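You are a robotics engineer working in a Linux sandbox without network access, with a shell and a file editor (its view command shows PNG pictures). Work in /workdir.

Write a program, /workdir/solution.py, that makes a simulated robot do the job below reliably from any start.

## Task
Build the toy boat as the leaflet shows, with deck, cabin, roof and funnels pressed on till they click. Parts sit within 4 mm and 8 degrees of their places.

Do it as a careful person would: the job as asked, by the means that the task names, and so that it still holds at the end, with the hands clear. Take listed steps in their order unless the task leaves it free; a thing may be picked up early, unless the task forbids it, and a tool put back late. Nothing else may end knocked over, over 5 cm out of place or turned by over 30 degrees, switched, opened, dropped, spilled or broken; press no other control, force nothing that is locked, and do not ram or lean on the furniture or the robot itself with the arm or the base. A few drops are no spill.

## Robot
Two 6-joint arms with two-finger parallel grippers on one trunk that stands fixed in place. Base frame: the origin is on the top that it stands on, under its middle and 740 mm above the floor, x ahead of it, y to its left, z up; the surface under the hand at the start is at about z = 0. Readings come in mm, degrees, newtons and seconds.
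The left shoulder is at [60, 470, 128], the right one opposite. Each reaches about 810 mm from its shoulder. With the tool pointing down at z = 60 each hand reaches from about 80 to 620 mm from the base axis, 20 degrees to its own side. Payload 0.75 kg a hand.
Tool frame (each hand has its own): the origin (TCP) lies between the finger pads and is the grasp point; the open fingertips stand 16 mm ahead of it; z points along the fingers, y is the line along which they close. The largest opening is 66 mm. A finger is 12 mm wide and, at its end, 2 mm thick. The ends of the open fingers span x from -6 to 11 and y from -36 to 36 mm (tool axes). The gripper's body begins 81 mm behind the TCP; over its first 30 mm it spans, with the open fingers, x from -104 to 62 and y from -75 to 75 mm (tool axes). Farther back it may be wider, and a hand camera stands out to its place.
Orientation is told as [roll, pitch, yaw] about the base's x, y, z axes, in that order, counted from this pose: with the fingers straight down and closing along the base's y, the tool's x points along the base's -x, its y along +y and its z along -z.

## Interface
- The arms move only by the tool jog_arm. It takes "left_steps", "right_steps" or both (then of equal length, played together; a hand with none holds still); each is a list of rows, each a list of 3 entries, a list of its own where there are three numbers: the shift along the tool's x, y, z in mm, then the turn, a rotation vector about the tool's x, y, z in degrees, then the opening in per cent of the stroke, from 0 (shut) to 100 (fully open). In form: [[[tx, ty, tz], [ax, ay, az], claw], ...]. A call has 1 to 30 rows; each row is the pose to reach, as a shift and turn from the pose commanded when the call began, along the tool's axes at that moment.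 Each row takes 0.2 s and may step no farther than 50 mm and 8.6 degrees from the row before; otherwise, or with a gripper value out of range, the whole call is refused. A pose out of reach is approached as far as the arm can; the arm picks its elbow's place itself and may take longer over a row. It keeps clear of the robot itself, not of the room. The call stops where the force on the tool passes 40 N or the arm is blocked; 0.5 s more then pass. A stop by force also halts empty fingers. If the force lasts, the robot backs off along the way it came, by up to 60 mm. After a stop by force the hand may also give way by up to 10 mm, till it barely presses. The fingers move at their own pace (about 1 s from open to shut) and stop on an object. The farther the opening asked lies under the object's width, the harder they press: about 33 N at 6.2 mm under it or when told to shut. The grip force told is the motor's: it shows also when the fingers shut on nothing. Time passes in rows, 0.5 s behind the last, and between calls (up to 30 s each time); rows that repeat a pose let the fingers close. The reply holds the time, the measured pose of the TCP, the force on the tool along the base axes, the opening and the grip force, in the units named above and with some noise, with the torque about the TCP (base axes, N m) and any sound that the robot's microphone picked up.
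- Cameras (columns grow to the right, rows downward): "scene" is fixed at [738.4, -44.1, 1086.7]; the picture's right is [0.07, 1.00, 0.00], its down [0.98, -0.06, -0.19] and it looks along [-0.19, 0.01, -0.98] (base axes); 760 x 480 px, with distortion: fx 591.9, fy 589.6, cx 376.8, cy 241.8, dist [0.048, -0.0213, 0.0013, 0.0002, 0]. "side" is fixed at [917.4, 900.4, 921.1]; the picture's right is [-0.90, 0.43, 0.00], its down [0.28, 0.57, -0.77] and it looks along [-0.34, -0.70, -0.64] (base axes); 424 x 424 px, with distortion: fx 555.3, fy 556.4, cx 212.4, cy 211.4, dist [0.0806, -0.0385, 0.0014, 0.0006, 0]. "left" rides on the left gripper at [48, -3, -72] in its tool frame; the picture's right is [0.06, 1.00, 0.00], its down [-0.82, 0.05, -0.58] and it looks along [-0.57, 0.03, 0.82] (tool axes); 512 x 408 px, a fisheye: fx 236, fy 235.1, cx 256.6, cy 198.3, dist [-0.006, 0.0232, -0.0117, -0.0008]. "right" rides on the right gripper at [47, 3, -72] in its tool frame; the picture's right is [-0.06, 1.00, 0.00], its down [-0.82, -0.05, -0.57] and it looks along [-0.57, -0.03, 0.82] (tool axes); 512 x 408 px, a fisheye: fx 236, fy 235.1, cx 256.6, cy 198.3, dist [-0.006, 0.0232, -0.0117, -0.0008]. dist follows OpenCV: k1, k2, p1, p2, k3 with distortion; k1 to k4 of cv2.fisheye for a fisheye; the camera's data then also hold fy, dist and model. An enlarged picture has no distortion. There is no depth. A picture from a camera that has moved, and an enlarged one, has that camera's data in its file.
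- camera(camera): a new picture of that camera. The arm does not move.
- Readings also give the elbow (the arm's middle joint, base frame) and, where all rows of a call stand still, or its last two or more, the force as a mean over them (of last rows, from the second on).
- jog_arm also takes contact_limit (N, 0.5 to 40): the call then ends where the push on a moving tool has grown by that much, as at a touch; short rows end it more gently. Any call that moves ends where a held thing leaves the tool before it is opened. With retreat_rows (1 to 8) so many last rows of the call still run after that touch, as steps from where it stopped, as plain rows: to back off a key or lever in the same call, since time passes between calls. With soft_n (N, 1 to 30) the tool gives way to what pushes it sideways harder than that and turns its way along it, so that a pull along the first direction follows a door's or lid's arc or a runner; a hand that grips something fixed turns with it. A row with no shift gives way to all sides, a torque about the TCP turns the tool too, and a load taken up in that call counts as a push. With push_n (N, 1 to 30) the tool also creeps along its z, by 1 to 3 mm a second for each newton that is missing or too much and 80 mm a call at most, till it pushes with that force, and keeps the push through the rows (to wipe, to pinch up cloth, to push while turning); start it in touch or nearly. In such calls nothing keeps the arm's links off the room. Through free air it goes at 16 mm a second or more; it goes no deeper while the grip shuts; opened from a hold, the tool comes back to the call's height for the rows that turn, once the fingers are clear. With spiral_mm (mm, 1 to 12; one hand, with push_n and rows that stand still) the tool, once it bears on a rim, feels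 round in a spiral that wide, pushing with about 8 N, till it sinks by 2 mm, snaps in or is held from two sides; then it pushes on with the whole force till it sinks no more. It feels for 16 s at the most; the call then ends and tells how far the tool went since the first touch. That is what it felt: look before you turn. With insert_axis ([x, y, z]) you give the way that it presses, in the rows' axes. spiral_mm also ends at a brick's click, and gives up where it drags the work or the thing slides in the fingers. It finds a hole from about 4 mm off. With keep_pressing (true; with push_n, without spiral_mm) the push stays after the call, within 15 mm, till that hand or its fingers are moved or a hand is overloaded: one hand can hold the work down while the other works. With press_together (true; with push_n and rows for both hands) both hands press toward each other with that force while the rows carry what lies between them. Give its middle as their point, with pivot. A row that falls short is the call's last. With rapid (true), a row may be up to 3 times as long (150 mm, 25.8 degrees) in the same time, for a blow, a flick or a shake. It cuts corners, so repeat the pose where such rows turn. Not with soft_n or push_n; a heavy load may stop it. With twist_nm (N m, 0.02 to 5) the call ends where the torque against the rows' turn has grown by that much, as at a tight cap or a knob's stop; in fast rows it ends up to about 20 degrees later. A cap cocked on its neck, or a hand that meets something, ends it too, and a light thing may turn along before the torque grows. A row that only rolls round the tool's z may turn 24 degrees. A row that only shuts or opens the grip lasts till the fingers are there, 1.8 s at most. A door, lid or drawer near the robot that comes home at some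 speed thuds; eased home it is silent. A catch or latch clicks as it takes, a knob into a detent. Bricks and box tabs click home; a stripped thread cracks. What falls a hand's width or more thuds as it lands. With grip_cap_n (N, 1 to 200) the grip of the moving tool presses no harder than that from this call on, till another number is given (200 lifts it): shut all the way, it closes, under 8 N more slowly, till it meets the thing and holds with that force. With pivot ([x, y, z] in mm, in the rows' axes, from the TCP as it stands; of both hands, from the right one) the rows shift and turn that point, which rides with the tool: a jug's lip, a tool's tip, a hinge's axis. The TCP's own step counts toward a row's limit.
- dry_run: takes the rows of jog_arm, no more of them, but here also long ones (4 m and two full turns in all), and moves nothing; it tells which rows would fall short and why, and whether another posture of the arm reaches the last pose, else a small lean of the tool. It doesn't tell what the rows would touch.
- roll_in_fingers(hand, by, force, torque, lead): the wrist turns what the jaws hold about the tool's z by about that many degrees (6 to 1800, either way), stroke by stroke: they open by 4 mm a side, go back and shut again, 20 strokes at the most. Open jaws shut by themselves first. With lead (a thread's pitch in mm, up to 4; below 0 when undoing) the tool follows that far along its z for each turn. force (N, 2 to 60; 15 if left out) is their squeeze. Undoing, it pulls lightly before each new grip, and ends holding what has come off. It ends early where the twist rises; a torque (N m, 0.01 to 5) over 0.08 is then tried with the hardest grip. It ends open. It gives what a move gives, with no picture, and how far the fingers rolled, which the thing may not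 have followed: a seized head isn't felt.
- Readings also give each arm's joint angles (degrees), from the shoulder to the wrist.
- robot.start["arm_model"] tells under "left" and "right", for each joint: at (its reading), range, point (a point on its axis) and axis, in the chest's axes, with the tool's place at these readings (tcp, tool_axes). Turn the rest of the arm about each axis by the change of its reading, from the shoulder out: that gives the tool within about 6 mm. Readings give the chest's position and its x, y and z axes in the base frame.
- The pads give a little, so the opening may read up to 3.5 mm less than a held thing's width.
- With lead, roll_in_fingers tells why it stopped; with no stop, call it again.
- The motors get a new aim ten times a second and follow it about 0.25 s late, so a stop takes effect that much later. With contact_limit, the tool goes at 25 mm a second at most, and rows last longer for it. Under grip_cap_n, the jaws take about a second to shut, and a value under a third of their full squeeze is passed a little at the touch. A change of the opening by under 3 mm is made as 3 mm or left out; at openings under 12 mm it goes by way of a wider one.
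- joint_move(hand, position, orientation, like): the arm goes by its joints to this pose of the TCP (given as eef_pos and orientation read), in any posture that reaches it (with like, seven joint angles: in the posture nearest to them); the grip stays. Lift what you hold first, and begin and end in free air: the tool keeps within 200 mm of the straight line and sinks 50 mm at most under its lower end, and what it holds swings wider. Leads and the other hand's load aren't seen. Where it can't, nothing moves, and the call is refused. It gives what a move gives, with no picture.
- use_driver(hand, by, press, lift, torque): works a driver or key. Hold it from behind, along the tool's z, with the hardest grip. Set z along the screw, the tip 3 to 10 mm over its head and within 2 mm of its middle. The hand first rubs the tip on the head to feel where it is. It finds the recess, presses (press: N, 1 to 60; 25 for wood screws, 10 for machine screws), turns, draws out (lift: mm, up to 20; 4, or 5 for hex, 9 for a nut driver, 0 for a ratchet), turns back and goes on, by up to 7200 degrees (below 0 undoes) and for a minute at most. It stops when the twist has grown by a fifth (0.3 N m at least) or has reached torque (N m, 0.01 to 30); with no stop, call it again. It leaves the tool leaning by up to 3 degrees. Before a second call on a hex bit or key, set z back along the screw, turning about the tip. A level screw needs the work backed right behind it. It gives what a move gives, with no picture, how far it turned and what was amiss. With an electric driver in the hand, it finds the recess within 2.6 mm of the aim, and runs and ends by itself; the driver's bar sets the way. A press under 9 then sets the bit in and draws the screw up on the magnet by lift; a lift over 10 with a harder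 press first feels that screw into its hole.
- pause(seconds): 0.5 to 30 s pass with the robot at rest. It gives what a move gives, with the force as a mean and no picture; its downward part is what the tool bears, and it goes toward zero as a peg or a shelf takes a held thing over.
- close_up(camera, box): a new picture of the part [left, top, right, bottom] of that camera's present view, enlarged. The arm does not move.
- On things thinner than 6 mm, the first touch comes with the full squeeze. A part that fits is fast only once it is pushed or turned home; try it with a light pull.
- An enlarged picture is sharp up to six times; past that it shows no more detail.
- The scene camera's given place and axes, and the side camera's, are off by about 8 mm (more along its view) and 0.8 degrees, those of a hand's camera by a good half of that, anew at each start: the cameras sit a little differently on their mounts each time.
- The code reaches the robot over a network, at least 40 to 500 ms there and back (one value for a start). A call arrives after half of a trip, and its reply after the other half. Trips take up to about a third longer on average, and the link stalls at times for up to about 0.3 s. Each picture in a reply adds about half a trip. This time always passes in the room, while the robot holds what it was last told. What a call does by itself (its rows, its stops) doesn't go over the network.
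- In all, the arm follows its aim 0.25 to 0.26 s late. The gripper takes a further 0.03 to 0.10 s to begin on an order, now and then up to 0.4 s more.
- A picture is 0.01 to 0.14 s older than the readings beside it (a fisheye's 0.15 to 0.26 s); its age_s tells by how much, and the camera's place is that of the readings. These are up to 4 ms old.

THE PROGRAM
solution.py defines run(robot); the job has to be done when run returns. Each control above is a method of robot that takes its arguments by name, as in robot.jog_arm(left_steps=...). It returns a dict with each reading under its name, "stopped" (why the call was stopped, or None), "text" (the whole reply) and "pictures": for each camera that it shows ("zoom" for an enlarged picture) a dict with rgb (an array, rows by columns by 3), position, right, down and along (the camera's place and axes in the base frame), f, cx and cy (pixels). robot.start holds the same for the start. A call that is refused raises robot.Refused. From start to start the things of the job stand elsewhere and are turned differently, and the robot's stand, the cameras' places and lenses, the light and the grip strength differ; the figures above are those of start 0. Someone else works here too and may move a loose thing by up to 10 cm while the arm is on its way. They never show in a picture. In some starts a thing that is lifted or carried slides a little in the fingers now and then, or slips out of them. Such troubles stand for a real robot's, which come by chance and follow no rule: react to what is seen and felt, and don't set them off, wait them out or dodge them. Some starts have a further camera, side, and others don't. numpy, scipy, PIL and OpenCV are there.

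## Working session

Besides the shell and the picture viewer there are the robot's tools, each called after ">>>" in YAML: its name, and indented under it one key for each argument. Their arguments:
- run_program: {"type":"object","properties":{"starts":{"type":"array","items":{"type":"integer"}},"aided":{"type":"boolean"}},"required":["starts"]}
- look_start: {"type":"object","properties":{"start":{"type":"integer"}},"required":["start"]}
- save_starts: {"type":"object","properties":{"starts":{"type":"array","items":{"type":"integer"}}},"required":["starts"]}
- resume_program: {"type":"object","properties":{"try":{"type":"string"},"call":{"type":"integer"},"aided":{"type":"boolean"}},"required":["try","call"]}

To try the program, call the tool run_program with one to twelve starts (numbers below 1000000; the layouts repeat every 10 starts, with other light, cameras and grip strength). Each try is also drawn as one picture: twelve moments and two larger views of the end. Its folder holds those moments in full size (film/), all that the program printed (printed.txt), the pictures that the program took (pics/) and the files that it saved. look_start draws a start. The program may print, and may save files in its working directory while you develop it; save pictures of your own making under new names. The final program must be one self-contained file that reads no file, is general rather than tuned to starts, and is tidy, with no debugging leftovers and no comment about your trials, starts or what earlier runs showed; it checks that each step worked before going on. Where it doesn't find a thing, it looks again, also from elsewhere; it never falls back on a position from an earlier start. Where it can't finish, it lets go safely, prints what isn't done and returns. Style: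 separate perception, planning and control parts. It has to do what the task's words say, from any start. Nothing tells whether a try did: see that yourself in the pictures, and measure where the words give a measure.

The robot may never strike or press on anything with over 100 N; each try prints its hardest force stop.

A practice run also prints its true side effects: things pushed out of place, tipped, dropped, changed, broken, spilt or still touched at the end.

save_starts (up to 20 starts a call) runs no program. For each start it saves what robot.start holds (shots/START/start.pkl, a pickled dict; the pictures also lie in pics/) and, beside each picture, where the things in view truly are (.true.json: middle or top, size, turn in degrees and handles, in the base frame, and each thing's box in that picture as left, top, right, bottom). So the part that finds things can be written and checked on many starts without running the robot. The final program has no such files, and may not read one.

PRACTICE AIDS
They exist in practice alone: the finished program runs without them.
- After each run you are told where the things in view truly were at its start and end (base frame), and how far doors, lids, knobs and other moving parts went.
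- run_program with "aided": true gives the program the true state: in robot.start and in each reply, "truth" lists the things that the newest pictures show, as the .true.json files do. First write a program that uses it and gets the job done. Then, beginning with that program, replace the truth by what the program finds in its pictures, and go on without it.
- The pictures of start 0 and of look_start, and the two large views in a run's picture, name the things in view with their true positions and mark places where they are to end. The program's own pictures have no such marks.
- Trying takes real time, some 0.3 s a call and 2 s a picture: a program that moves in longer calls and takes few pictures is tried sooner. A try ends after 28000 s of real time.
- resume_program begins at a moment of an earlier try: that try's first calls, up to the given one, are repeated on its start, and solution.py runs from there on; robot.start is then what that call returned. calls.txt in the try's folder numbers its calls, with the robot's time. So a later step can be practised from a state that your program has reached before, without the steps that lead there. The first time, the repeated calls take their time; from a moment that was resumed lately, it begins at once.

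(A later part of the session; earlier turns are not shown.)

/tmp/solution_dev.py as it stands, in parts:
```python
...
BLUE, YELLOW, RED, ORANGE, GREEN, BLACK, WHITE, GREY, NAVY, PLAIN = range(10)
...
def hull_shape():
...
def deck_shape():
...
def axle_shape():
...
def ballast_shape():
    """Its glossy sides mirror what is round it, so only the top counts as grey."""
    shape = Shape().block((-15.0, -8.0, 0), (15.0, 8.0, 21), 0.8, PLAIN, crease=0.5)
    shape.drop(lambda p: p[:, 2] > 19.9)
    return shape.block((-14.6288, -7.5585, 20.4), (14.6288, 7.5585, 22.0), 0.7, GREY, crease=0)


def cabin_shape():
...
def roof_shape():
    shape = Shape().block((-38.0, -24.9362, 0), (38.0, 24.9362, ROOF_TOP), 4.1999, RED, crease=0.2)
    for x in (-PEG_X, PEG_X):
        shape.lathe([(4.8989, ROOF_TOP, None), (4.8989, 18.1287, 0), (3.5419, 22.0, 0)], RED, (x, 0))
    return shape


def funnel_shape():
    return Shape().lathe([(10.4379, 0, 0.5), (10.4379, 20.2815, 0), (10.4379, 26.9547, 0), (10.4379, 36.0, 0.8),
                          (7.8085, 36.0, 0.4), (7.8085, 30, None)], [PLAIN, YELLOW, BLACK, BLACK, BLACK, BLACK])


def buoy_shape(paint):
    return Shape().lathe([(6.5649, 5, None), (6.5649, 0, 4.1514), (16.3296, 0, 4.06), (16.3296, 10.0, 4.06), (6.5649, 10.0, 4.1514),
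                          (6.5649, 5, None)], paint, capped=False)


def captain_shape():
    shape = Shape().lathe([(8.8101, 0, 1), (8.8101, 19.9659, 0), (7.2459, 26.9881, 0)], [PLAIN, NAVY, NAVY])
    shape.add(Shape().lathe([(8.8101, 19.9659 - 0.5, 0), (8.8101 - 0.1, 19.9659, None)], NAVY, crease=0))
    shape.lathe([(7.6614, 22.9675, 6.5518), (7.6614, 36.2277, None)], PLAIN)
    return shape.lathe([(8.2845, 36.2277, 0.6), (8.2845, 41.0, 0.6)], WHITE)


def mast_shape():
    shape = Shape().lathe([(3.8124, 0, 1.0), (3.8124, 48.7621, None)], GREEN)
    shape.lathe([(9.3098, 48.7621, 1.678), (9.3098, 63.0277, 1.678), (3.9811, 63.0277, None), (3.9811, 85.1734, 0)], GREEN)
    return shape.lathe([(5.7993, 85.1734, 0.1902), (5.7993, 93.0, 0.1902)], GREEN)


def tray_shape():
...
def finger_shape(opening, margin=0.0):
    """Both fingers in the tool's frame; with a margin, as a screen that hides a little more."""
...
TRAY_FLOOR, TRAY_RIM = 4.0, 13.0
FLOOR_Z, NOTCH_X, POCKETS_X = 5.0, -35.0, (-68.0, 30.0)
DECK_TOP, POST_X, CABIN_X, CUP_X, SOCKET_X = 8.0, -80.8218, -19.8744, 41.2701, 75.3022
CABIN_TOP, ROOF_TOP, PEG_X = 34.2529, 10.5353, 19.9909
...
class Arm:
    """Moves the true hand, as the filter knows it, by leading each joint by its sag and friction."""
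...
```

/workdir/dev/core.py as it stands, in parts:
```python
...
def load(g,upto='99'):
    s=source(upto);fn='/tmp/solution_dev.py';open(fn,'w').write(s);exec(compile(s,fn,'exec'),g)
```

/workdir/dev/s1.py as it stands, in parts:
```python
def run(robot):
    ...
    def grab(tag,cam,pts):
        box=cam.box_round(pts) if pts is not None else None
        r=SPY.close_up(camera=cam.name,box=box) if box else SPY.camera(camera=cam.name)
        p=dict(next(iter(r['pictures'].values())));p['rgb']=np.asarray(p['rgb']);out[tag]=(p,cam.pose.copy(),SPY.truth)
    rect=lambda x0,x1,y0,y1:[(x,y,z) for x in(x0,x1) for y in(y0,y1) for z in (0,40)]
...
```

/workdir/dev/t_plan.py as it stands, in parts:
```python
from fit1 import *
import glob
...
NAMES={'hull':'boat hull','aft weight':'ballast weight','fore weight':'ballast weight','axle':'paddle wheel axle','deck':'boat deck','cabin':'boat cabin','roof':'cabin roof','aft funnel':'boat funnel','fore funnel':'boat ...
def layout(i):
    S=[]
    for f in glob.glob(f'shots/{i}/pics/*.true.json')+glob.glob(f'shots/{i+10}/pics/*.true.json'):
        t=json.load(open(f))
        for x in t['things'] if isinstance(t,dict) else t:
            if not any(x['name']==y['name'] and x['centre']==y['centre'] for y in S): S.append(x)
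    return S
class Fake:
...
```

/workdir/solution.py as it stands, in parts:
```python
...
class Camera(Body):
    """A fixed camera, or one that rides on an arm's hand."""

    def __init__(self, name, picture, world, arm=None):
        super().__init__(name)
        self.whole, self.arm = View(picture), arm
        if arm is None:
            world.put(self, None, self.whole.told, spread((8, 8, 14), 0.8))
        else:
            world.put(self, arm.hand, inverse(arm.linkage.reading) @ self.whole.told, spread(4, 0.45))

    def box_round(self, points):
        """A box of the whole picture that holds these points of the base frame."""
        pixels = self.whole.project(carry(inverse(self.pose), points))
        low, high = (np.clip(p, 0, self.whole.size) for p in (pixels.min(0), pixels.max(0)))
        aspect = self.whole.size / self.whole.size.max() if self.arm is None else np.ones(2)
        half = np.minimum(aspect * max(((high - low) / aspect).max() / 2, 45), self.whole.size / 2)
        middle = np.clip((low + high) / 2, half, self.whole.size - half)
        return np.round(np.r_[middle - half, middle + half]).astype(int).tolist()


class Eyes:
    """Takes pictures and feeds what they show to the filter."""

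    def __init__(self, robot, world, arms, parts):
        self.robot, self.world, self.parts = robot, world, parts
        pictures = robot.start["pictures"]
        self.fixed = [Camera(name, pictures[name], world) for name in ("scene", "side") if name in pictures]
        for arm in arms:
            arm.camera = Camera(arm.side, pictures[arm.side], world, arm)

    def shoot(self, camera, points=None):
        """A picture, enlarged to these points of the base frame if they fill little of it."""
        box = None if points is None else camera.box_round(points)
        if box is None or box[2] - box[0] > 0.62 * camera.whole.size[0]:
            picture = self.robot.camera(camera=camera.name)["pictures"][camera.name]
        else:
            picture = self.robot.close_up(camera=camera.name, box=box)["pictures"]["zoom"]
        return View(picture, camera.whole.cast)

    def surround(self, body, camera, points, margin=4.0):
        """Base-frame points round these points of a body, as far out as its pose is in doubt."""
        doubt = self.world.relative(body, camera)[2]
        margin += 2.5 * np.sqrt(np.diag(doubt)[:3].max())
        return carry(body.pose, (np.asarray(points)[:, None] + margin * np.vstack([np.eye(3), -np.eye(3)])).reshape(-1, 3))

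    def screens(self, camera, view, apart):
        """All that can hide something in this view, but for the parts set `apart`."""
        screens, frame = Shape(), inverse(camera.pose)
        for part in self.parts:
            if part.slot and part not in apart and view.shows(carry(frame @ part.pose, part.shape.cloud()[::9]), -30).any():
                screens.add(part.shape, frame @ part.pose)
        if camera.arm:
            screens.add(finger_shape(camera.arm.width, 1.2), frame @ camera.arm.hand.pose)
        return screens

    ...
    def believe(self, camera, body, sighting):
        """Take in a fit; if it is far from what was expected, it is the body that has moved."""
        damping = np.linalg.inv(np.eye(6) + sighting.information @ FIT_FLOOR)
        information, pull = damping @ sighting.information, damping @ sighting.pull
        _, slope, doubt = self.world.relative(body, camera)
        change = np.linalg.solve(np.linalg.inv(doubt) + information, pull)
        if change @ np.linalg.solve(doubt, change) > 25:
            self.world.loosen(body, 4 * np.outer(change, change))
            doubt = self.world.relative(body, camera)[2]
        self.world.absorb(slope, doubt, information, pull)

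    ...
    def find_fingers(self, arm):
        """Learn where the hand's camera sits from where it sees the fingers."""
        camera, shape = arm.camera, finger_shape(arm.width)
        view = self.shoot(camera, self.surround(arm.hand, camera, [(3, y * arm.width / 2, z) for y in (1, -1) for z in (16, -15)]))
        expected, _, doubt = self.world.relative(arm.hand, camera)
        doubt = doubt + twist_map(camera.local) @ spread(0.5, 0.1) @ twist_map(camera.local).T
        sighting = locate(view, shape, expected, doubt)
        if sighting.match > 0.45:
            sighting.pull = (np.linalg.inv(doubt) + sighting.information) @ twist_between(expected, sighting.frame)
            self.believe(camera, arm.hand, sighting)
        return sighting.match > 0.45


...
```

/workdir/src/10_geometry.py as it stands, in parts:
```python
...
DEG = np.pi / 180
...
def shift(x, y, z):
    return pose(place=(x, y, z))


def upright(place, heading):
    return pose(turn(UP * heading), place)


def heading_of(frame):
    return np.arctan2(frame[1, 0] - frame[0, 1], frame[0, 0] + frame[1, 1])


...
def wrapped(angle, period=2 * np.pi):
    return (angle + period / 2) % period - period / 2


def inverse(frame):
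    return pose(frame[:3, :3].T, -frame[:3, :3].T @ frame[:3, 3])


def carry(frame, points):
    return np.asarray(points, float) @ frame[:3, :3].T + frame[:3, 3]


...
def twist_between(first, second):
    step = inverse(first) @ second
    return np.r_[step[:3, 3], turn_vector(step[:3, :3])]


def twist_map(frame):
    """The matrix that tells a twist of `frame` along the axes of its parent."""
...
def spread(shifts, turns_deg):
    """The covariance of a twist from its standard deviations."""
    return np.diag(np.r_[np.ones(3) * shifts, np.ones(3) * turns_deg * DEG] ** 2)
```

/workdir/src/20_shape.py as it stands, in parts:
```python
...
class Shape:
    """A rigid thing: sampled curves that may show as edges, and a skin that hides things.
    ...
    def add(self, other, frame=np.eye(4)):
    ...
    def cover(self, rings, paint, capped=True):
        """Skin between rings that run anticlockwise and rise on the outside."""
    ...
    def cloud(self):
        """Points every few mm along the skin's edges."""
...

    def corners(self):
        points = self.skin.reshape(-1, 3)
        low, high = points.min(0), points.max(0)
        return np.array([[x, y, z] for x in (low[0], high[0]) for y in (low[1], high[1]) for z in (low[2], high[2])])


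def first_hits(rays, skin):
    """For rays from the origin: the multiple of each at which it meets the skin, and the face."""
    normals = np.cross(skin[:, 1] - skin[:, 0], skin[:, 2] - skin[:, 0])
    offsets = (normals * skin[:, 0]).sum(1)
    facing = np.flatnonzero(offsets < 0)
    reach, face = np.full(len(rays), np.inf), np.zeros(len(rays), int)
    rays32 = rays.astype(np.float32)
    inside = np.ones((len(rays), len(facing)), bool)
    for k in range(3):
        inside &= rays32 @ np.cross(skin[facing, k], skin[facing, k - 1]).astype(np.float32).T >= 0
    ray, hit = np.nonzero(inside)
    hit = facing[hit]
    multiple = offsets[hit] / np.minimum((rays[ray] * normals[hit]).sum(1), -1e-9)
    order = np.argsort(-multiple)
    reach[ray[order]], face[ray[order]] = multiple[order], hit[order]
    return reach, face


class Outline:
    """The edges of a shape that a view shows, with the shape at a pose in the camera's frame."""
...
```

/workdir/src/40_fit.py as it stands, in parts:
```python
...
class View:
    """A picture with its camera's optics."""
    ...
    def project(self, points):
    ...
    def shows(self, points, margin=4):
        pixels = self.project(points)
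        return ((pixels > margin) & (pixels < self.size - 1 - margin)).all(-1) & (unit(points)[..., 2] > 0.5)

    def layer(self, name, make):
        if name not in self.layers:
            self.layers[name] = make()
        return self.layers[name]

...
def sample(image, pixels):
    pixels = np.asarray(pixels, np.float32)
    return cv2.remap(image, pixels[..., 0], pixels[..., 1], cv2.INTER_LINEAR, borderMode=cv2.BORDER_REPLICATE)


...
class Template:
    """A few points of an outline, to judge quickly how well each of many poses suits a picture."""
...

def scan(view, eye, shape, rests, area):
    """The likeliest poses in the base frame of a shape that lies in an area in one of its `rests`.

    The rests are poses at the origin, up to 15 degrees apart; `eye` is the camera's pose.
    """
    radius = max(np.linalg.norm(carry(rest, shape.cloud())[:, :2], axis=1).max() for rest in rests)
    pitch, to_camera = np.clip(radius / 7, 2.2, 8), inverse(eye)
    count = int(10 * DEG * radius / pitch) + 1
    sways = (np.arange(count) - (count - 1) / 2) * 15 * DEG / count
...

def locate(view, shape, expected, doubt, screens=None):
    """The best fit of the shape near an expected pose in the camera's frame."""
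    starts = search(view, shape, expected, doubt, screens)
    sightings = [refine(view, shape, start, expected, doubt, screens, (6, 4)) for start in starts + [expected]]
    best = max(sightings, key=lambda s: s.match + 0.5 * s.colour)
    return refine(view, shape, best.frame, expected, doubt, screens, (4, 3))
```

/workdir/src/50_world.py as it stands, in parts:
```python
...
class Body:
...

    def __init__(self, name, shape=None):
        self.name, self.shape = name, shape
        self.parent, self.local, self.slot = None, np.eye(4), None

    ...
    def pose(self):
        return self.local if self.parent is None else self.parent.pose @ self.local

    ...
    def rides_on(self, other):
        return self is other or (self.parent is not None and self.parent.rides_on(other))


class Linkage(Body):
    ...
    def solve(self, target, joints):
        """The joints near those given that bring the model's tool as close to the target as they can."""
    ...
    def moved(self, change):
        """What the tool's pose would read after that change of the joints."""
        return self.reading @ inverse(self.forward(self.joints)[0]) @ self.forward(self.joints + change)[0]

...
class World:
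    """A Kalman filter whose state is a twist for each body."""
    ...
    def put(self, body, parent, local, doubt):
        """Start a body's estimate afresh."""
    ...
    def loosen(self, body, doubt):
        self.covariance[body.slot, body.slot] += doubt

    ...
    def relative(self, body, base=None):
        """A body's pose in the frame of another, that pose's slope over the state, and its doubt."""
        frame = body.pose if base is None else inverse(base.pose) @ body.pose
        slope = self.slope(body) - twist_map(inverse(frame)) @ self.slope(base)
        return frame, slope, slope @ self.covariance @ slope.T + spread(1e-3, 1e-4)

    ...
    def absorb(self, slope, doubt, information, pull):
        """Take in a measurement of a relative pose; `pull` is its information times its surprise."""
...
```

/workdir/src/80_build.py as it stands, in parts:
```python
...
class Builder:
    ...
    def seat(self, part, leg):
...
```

View /workdir/v/cap.jpg

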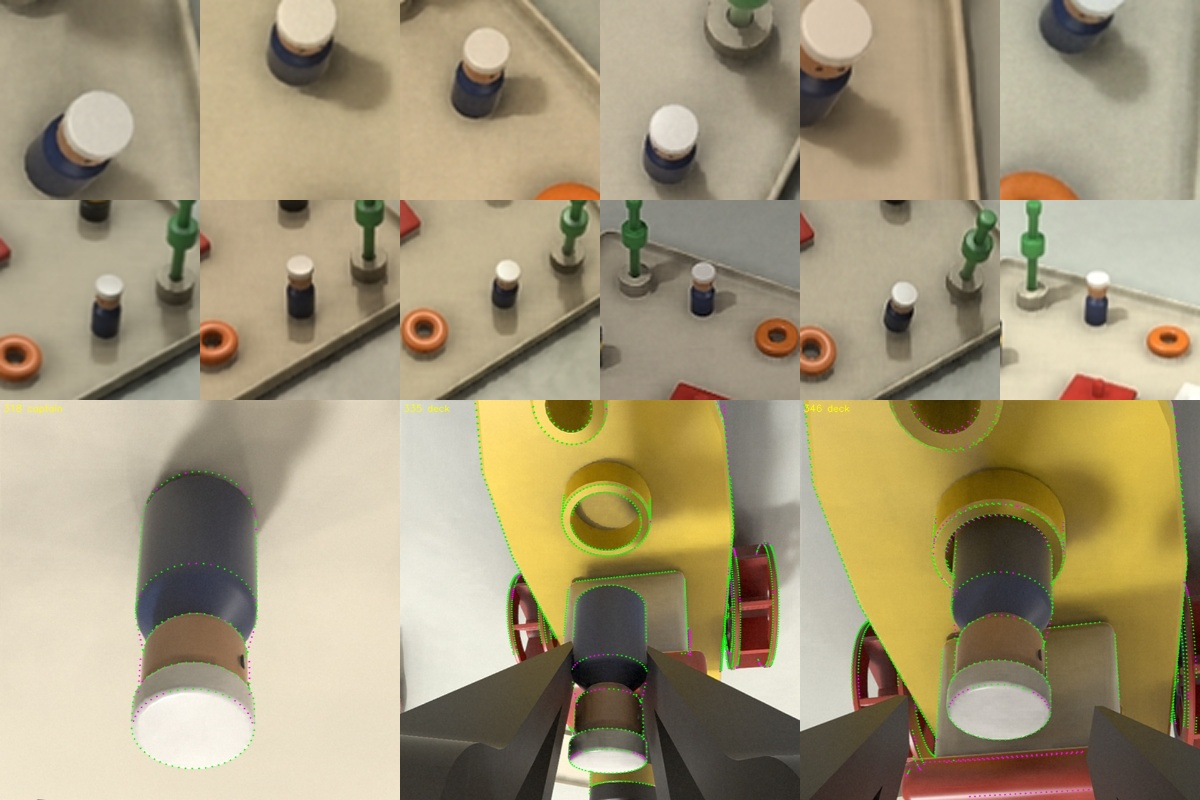

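```bash
cd /workdir; python - <<'E'
s=open('src/40_fit.py').read()
a=s.index("def scan(view");b=s.index("def locate(view")
new='''def scan(view, eye, shape, rests, area, ground):
    """The likeliest poses of a shape that lies somewhere in an area, and how exact they are.

    The rests are its poses on a floor at the origin, up to 15 degrees apart; `eye` is the camera's
    pose, and `ground` tells the floor's height at places.
    """
    radius = max(np.linalg.norm(carry(rest, shape.cloud())[:, :2], axis=1).max() for rest in rests)
    pitch, to_camera = np.clip(radius / 6, 2.5, 8), inverse(eye)
    count = int(7 * DEG * radius / pitch) + 1
    sways = (np.arange(count) - (count - 1) / 2) * 15 * DEG / count
    spots = np.mgrid[area[0]:area[1]:pitch, area[2]:area[3]:pitch, 0:1].reshape(3, -1).T
    spots[:, 2] = ground(spots)
    spots = spots[view.shows(carry(to_camera, spots), 10)]
    cells = np.floor((spots[:, :2] - area[::2]) / (0.33 * eye[2, 3])) @ (1, 100)
    found = []
    for cell in np.unique(cells):
        places = spots[cells == cell]
        middle, offsets = shift(*places.mean(0)), (places @ eye[:3, :3]).astype(np.float32)
        grain = max(2, round(pitch * view.focal[0] / np.linalg.norm(middle[:3, 3] - eye[:3, 3])))
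        for rest in rests:
            frame = to_camera @ middle @ rest
            template = Template(view, Outline(view, shape, frame, gap=2.0, clipped=False), frame, 64)
            for swayed in (upright((0, 0, 0), sway) @ rest for sway in sways):
                points = carry(to_camera @ swayed, template.points).astype(np.float32)
                scores = template.scores(points + offsets[:, None], grain)
                for _ in range(3):
                    best = scores.argmax()
                    found.append((scores[best], shift(*places[best]) @ swayed))
                    scores[np.linalg.norm(places - places[best], axis=1) < radius] = -np.inf
    found.sort(key=lambda entry: -entry[0])
    leaders = []
    for score, frame in found:
        if len(leaders) == 12 or score < 0.45 * found[0][0]:
            break
        steps = [twist_between(other, frame) for other in leaders]
        if all(np.linalg.norm(step[:3]) > 0.6 * radius or np.linalg.norm(step[3:]) > 35 * DEG for step in steps):
            leaders.append(frame)
    return leaders, pitch


'''
open('src/40_fit.py','w').write(s[:a]+new+s[b:])

s=open('src/10_geometry.py').read()
s+='''

def resting_spread(frame, slide, spin_deg, height=0.7, lean_deg=0.4):
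    """The covariance of a pose that rests on a level floor."""
    axes = twist_map(pose(frame[:3, :3].T))
    return axes @ spread((slide, slide, height), (lean_deg, lean_deg, spin_deg)) @ axes.T
'''
open('src/10_geometry.py','w').write(s)

s=open('src/20_shape.py').read()
a=s.index("    def corners(self):");b=s.index("def first_hits")
s=s[:a].rstrip()+"\n\n\n"+s[b:]
open('src/20_shape.py','w').write(s)
E
cat > src/52_kit.py <<'E'


# ======================================================================================
# The kit, as the leaflet shows it
# ======================================================================================

DECK_Z, ROOF_Z, FUNNEL_Z = 36.6, 79.5, 89.8
ANY_WAY = np.arange(24) * 15 * DEG
CROSSWISE = np.array([0, np.pi])


class Thing(Body):
    """A body with a shape.  `period` is the turn after which it looks the same, 0 if it is round."""

    def __init__(self, name, shape, period):
        super().__init__(name)
        self.shape, self.period, self.known = shape, period, False

    def rests(self):
        """Its poses on a floor at the origin, a few degrees apart."""
        foot = self.shape.cloud()[:, 2].min()
        return [upright((0, 0, -foot), heading) for heading in ANY_WAY[ANY_WAY < max(self.period - 1e-6, 1e-6)]]

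    def covers(self, places):
        """Which places lie within its outline as seen from above."""
        ring = cv2.convexHull(carry(self.pose, self.shape.cloud())[:, :2].astype(np.float32))[:, 0]
        outward = (np.roll(ring, -1, axis=0) - ring)[:, ::-1] * (1, -1)
        return (np.asarray(places)[..., :2] @ outward.T <= (ring * outward).sum(1)).all(-1)


class Part(Thing):
    """A part, its seat in the hull's frame, and how it is held and put on.

    pinches: points between the fingertips; width and headings: the fingers' gap and directions
    depth: how far it sinks from the first touch to its seat; clicks: whether it is pressed on
    """

    def __init__(self, name, shape, support, seat, period, pinches, width, headings, depth, clicks=False):
        super().__init__(name, shape, period)
        self.support, self.seat = support, shift(seat[0], 0, seat[1])
        self.pinches, self.width, self.headings = np.array(pinches, float), width, headings
        self.depth, self.clicks, self.seated = depth, clicks, False

    def target(self):
        """Where its seat is now."""
        return self.support.pose @ inverse(self.support.seat) @ self.seat

    def turns(self):
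        """The turns about its upright axis that leave it looking the same."""
        return np.arange(0, 2 * np.pi - 1e-6, self.period) if self.period else ANY_WAY


def make_kit():
    """The hull, and then the other parts in the order of the leaflet's steps."""
    half, whole, top = np.pi, 2 * np.pi, DECK_Z + DECK_TOP
    ballast, funnel = ballast_shape(), funnel_shape()
    hull = Part("hull", hull_shape(), None, (0, 0), whole, [(0, 33, 33), (0, -33, 33)], 4, CROSSWISE, 0)
    weights = [Part(name, ballast, hull, (x, FLOOR_Z), half, [(0, 0, 15)], 16, CROSSWISE, 7)
               for name, x in zip(("aft weight", "fore weight"), POCKETS_X)]
    axle = Part("axle", axle_shape(), hull, (NOTCH_X, 29), half, [(0, 0, 0)], 12, CROSSWISE, 14)
    axle.seat = axle.seat @ upright((0, 0, 0), np.pi / 2)
    deck = Part("deck", deck_shape(), hull, (0, DECK_Z), whole, [(-10, 0, 16.5)], 29.5, CROSSWISE, 4, True)
    cabin = Part("cabin", cabin_shape(), deck, (CABIN_X, top), half, [(0, 0, 21)], 40, CROSSWISE, 13, True)
    roof = Part("roof", roof_shape(), cabin, (CABIN_X, ROOF_Z), half, [(0, 0, 6)], 50, CROSSWISE, 4.5, True)
    funnels = [Part(name, funnel, roof, (CABIN_X + x, FUNNEL_Z), 0, [(0, 0, 20)], 21, ANY_WAY, 11.5, True)
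               for name, x in (("aft funnel", -PEG_X), ("fore funnel", PEG_X))]
    buoys = [Part(name, buoy_shape(paint), deck, (POST_X, top + z), 0, [(0, 0, 5.5)], 32.5, ANY_WAY, 27 - z)
             for name, paint, z in (("orange buoy", ORANGE, 0), ("white buoy", WHITE, 10))]
    captain = Part("captain", captain_shape(), deck, (CUP_X, top), 0, [(0, 0, 17)], 17.7, ANY_WAY, 8.5)
    mast = Part("mast", mast_shape(), deck, (SOCKET_X, top), 0, [(0, 0, 55)], 18.6, ANY_WAY, 15.5)
    return [hull, *weights, axle, deck, cabin, roof, *funnels, *buoys, captain, mast]


class Table:
    """The trays and the parts."""

    def __init__(self):
        tray = tray_shape()
        self.trays, self.parts = [Thing("tray", tray, np.pi) for _ in range(2)], make_kit()
        self.hull, self.deck = self.parts[0], self.named("deck")
        self.hull.seated = True

    def named(self, name):
        return next(part for part in self.parts if part.name == name)

    def boat(self):
        return [part for part in self.parts if part.seated]

    def standing(self, apart=None):
        """The things whose places are known and that do not move with `apart`, with their poses."""
        return [(thing, thing.pose) for thing in self.trays + self.parts if thing.known and not thing.rides_on(apart)]

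    def ground(self, places):
        """The height of what a loose part would lie on at these places."""
        height = np.zeros(np.shape(places)[:-1])
        for thing, level in [(tray, TRAY_FLOOR) for tray in self.trays] + [(self.hull, FLOOR_Z)]:
            if thing.known:
                height[thing.covers(places)] = DECK_Z + DECK_TOP if thing is self.hull and self.deck.seated else level
        return height

    def taken(self, place):
        """Whether a part that is known stands at this place and leaves no room on it."""
        floors = [self.hull] + [self.deck] * self.deck.seated
        return any(part.known and part.pose[2, 3] < 150 and part not in floors and part.covers(place) for part in self.parts)
E
cat > src/55_eyes.py <<'E'


# ======================================================================================
# Perception: taking pictures, and looking for things in them
# ======================================================================================

FIT_FLOOR = spread(0.12, 0.12)
WORK_AREA = np.array([322, 700, -500, 350])


class Camera(Body):
    """A fixed camera, or one that rides on an arm's hand."""

    def __init__(self, name, picture, world, arm=None):
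        super().__init__(name)
        self.whole, self.arm = View(picture), arm
        if arm is None:
            world.put(self, None, self.whole.told, spread((8, 8, 14), 0.8))
        else:
            world.put(self, arm.hand, inverse(arm.linkage.reading) @ self.whole.told, spread(4, 0.45))
        self.whole.cast = self.table_colour()

    def table_colour(self):
        """Log red and blue over green of the bare table top between the trays."""
        spots = carry(inverse(self.pose), np.mgrid[340:690:6, -190:60:6, 0:1].reshape(3, -1).T)
        pixels = self.whole.project(spots[self.whole.shows(spots)])
        if len(pixels) < 100:
            return self.whole.cast
        red, green, blue = np.log(sample(self.whole.rgb, pixels[None])[0] + 4).T
        lit = green > np.percentile(green, 85) - 0.25
        return np.median((red - green)[lit]), np.median((blue - green)[lit])

    def box_round(self, points):
        """A box of the whole picture that holds these points of the base frame."""
        pixels = self.whole.project(carry(inverse(self.pose), points))
        low, high = (np.clip(p, 0, self.whole.size) for p in (pixels.min(0), pixels.max(0)))
        aspect = self.whole.size / self.whole.size.max() if self.arm is None else np.ones(2)
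        half = np.minimum(aspect * max(((high - low) / aspect).max() / 2, 45), self.whole.size / 2)
        middle = np.clip((low + high) / 2, half, self.whole.size - half)
        return np.round(np.r_[middle - half, middle + half]).astype(int).tolist()


class Eyes:
    """Takes pictures and feeds what they show to the filter."""

    def __init__(self, robot, world, arms, table):
        self.robot, self.world, self.table = robot, world, table
        pictures = robot.start["pictures"]
        self.fixed = [Camera(name, pictures[name], world) for name in ("scene", "side") if name in pictures]
        for arm in arms:
            arm.camera = Camera(arm.side, pictures[arm.side], world, arm)

    def shoot(self, camera, points=None):
        """A picture, enlarged to these points of the base frame if they fill little of it."""
        box = None if points is None else camera.box_round(points)
        if box is None or box[2] - box[0] > 0.62 * camera.whole.size[0]:
            picture = self.robot.camera(camera=camera.name)["pictures"][camera.name]
        else:
            picture = self.robot.close_up(camera=camera.name, box=box)["pictures"]["zoom"]
        return View(picture, camera.whole.cast)

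    def tiles(self, camera):
        """Pictures of the work area's two halves, with the areas that they cover."""
        x0, x1, y0, y1 = WORK_AREA
        areas = np.array([(x0, x1, y0, (y0 + y1) / 2 + 80), (x0, x1, (y0 + y1) / 2 - 80, y1)])
        return [(self.shoot(camera, [(x, y, z) for x in a[:2] for y in a[2:] for z in (0, 50)]), a) for a in areas]

    def surround(self, body, camera, points, margin=4.0):
        """Base-frame points round these points of a body, as far out as its pose is in doubt."""
        doubt = self.world.relative(body, camera)[2]
        margin += 2.5 * np.sqrt(np.diag(doubt)[:3].max())
        return carry(body.pose, (np.asarray(points)[:, None] + margin * np.vstack([np.eye(3), -np.eye(3)])).reshape(-1, 3))

    def screens(self, camera, view, apart):
        """All that can hide something in this view, but for the parts set `apart`."""
        screens, frame = Shape(), inverse(camera.pose)
        for part in self.table.parts:
            if part.known and part not in apart and view.shows(carry(frame @ part.pose, part.shape.cloud()[::9]), -30).any():
                screens.add(part.shape, frame @ part.pose)
        if camera.arm:
            screens.add(finger_shape(camera.arm.width, 1.2), frame @ camera.arm.hand.pose)
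        return screens

    def group(self, body):
        """The parts that are looked for together with a body, and their shape."""
        group, shape = self.table.boat() if body is self.table.hull else [body], Shape()
        for part in group:
            shape.add(part.shape, inverse(body.pose) @ part.pose)
        return group, shape

    def sight(self, camera, view, body, slack=1.0):
        """Fit a body near where it is expected, give or take so many mm and degrees more."""
        group, shape = self.group(body)
        expected, _, doubt = self.world.relative(body, camera)
        doubt = 3 * doubt + spread(0.5 * slack, 0.6 * slack)
        sighting = locate(view, shape, expected, doubt, self.screens(camera, view, group))
        sighting.pull = (np.linalg.inv(doubt) + sighting.information) @ twist_between(expected, sighting.frame)
        return sighting

    def believe(self, camera, body, sighting):
        """Take in a fit; if it is far from what was expected, it is the body that has moved."""
        damping = np.linalg.inv(np.eye(6) + sighting.information @ FIT_FLOOR)
        information, pull = damping @ sighting.information, damping @ sighting.pull
        _, slope, doubt = self.world.relative(body, camera)
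        change = np.linalg.solve(np.linalg.inv(doubt) + information, pull)
        if change @ np.linalg.solve(doubt, change) > 25:
            self.world.loosen(body, 4 * np.outer(change, change))
            doubt = self.world.relative(body, camera)[2]
        self.world.absorb(slope, doubt, information, pull)

    def measure(self, camera, view, body):
        """Find a body in a view and take that in.  Returns whether it was there, None if it is hidden."""
        sighting = self.sight(camera, view, body)
        if sighting.share < 0.025:
            return None
        if sighting.match < 0.66:
            wider = self.sight(camera, view, body, 8.0)
            sighting = wider if wider.match > sighting.match + 0.08 else sighting
        if sighting.match > 0.55:
            self.believe(camera, body, sighting)
        return sighting.match > 0.55

    def seek(self, camera, tiles, thing):
        """Look for a thing all over these pictures.  Returns whether it was found."""
        table, eye, best = self.table, camera.pose, None
        thing.known = False
        group, shape = self.group(thing)
        ground = table.ground if thing in table.parts else lambda places: 0.0
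        for view, area in tiles:
            frames, pitch = view.layer((thing.shape, len(group)), lambda: scan(view, eye, shape, thing.rests(), area, ground))
            screens = self.screens(camera, view, group)
            free = [frame for frame in frames if not table.taken(frame[:3, 3]) and not any(
                tray.known and tray.covers(frame[:3, 3]) for tray in table.trays if thing in table.trays)]
            for frame in free[:4]:
                sighting = locate(view, shape, inverse(eye) @ frame, resting_spread(frame, pitch, 6, 2.5, 1), screens)
                merit = sighting.match + (0.5 if thing in table.trays else sighting.colour)
                if sighting.match > 0.62 and sighting.share > 0.35 and merit > (1.1 if best is None else best[0]):
                    best = merit, sighting, frame
        if best is not None:
            _, sighting, frame = best
            seen = eye @ sighting.frame
            frame = upright((0, 0, 0), heading_of(seen @ inverse(frame))) @ frame
            frame[:2, 3] = seen[:2, 3]
            self.world.put(thing, None, frame, resting_spread(frame, 40, 20))
            sighting.pull = sighting.information @ twist_between(inverse(eye) @ frame, sighting.frame)
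            self.believe(camera, thing, sighting)
            thing.known = True
        return thing.known

    def find_fingers(self, arm):
        """Learn where the hand's camera sits from where it sees the fingers."""
        camera, shape = arm.camera, finger_shape(arm.width)
        view = self.shoot(camera, self.surround(arm.hand, camera, [(3, y * arm.width / 2, z) for y in (1, -1) for z in (16, -15)]))
        expected, _, doubt = self.world.relative(arm.hand, camera)
        doubt = doubt + twist_map(camera.local) @ spread(0.5, 0.1) @ twist_map(camera.local).T
        sighting = locate(view, shape, expected, doubt)
        if sighting.match > 0.45:
            sighting.pull = (np.linalg.inv(doubt) + sighting.information) @ twist_between(expected, sighting.frame)
            self.believe(camera, arm.hand, sighting)
        return sighting.match > 0.45
E
python - <<'E'
s=open('/workdir/src/50_world.py').read()
s=s.replace('''    def __init__(self, name, shape=None):
        self.name, self.shape = name, shape
        self.parent, self.local, self.slot = None, np.eye(4), None''','''    def __init__(self, name):
        self.name, self.parent, self.local, self.slot = name, None, np.eye(4), None''')
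open('/workdir/src/50_world.py','w').write(s)
E
cat > dev/t_survey.py <<'E'
from t_plan import *
np.set_printoptions(suppress=True,precision=1,linewidth=250)
for i in map(int,sys.argv[1].split(',')):
  d=pickle.load(open(f'runs/017_start{i}/survey.pkl','rb'));T=layout(i%10)+[t for k in d for t in d[k][2]]
  for ci,cn in enumerate(sys.argv[2].split(',')):
    if cn not in d: continue
    r=Fake(i);W=World();arms=[Arm(r,s,W) for s in('right','left')];tb=Table();E=Eyes(r,W,arms,tb);cam=next(c for c in E.fixed if c.name==cn);t0=time.time()
    tiles=[(View(d[cn+k][0],cam.whole.cast),np.array(a)) for k,a in (('R',(322,700,-500,5)),('L',(322,700,-155,350)))]
    order=tb.trays+sorted(tb.parts,key=lambda p:-np.prod(np.ptp(p.shape.cloud(),axis=0)[:2]))
    res=[E.seek(cam,tiles,p) for p in order];out=[]
    for p,ok in zip(order,res):
        if not ok: out.append(p.name+' MISSING');continue
        t=min((t for t in T if NAMES.get(p.name,'tray') in t['name']),key=lambda t:np.linalg.norm(np.array(t['centre'][:2])-p.pose[:2,3]))
        e=p.pose[:2,3]-t['centre'][:2];out.append('%s %d,%d%s'%(p.name[:4],*e,' %d'%(wrapped(heading_of(p.pose)-t['yaw']*DEG,p.period)/DEG) if p.period else ''))
    print(i,cn,np.round([c.whole.cast for c in (cam,arms[0].camera,arms[1].camera)],2).tolist(),'%.0fs'%(time.time()-t0),'|'.join(out),flush=True)
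E
sed -i 's/from fit1 import \*/from fit1 import */' dev/t_plan.py
(python dev/t_survey.py 0,1,2,3,4,5 scene > v/sa.txt 2>&1 &) ; python dev/t_survey.py 6,7,8,9,11,16 scene > v/sb.txt 2>&1; sleep 5; cat v/sa.txt v/sb.txt
```

```text
0 scene [[-0.0, -0.09000000357627869], [0.03999999910593033, -0.10999999940395355], [0.05999999865889549, -0.14000000059604645]] 54s tray 5,-2 0|tray 11,-2 0|hull 6,-2 0|deck 3,-3 0|axle 4,-1 0|roof 10,-2 0|cabi 11,-3 0|oran 11,-2|whit 11,-2|aft  5,-2 -2|fore 4,-2 0|aft  10,0|fore 10,0|mast 11,-1|capt 11,-1
1 scene [[0.029999999329447746, -0.15000000596046448], [0.07000000029802322, -0.1599999964237213], [0.10000000149011612, -0.12999999523162842]] 46s tray -32,-3 0|tray -30,-9 0|hull MISSING|deck -33,-7 0|axle -32,-6 0|roof -31,-10 0|cabi -30,-10 0|oran -30,-11|whit -31,-11|aft  -32,-5 0|fore -32,-6 1|aft  -30,-9|fore -29,-9|mast -29,-10|capt -30,-10
2 scene [[0.05000000074505806, -0.15000000596046448], [0.029999999329447746, -0.14000000059604645], [-0.009999999776482582, -0.12999999523162842]] 55s tray 11,2 0|tray 5,2 1|hull 7,2 0|deck 10,0 0|axle 9,1 0|roof 4,2 1|cabi 5,3 1|oran 3,2|whit 3,4|aft  10,4 1|fore 10,4 1|aft  5,0|fore 6,0|mast 4,0|capt 4,2
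3 scene [[0.019999999552965164, -0.10000000149011612], [0.009999999776482582, -0.07999999821186066], [0.019999999552965164, -0.009999999776482582]] 48s tray 3,5 0|tray 2,6 0|hull MISSING|deck 1,3 0|axle 1,5 0|roof 2,5 0|cabi 2,5 0|oran 2,5|whit 2,5|aft  1,5 -2|fore 1,5 0|aft  3,6|fore 2,6|mast 1,5|capt 2,5
4 scene [[-0.009999999776482582, -0.07999999821186066], [0.05000000074505806, -0.17000000178813934], [0.009999999776482582, -0.10999999940395355]] 64s tray -7,6 0|tray -6,9 0|hull -5,6 0|deck -8,4 0|axle -7,6 0|roof -7,5 0|cabi -7,6 0|oran -7,6|whit -7,7|aft  -6,6 -1|fore -6,7 2|aft  -8,6|fore -7,5|mast -7,6|capt -7,6
5 scene [[0.0, -0.07000000029802322], [0.05000000074505806, -0.10000000149011612], [0.029999999329447746, 0.0]] 56s tray 11,6 0|tray 8,6 0|hull 10,7 0|deck 7,1 0|axle 7,5 0|roof 10,6 0|cabi 11,6 0|oran 10,5|whit 11,5|aft  8,4 0|fore 8,5 0|aft funnel MISSING|fore funnel MISSING|mast 10,6|capt 10,6
6 scene [[0.009999999776482582, -0.10999999940395355], [0.03999999910593033, -0.12999999523162842], [0.029999999329447746, -0.11999999731779099]] 52s tray 5,8 0|tray 4,6 0|hull 4,6 0|deck 2,4 0|axle 2,6 0|roof 4,7 0|cabi 5,6 0|oran 5,8|whit 4,9|aft  3,6 1|fore 3,6 0|aft  4,7|fore 4,7|mast 4,8|capt 5,8
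7 scene [[0.05999999865889549, -0.14000000059604645], [0.05999999865889549, -0.14000000059604645], [0.05000000074505806, -0.1599999964237213]] 46s tray -15,6 0|tray -12,2 0|hull -14,3 0|deck -17,4 0|axle -17,5 0|roof -13,2 0|cabi -13,1 0|oran -12,3|whit -12,2|aft  -17,5 0|fore -17,4 0|aft  -12,4|fore -12,4|mast -12,3|capt -12,3
8 scene [[0.05999999865889549, -0.12999999523162842], [0.0, -0.10000000149011612], [0.029999999329447746, -0.11999999731779099]] 62s tray 0,-9 0|tray 0,-11 0|hull 0,-10 0|deck -1,-12 0|axle 0,-10 0|roof -2,-10 0|cabi -2,-9 0|oran -2,-10|whit -2,-10|aft  0,-10 0|fore 0,-10 0|aft  -1,-11|fore -1,-11|mast -1,-11|capt -2,-11
9 scene [[0.009999999776482582, -0.05999999865889549], [0.019999999552965164, -0.07000000029802322], [-0.0, -0.07999999821186066]] 49s tray 4,20 0|tray 1,18 0|hull 1,16 0|deck 2,16 0|axle 3,16 0|roof 0,17 0|cabi 1,17 0|oran 0,18|whit 0,18|aft  2,17 -1|fore 3,17 1|aft  1,16|fore 0,16|mast 0,16|capt 0,17
11 scene [[0.019999999552965164, -0.10000000149011612], [0.029999999329447746, -0.10000000149011612], [0.009999999776482582, -0.09000000357627869]] 62s tray 1,2 0|tray 14,8 0|hull 6,1 1|deck 10,2 1|axle 9,2 1|roof 0,0 0|cabi 1,0 0|oran 0,0|whit -1,1|aft  9,5 0|fore 7,4 -2|aft  0,-2|fore 2,-1|mast 0,-2|capt 0,-1
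16 scene [[-0.05000000074505806, -0.05000000074505806], [0.0, -0.07999999821186066], [-0.0, -0.07000000029802322]] 55s tray -14,-30 0|tray -18,-25 0|hull -18,-29 0|deck -24,-32 0|axle -22,-29 0|roof -15,-31 0|cabi -15,-32 -1|oran -14,-32|whit -14,-33|aft  -14,20 0|fore -21,-29 0|aft  -18,27|fore -15,-30|mast -13,-30|capt -12,-32
```

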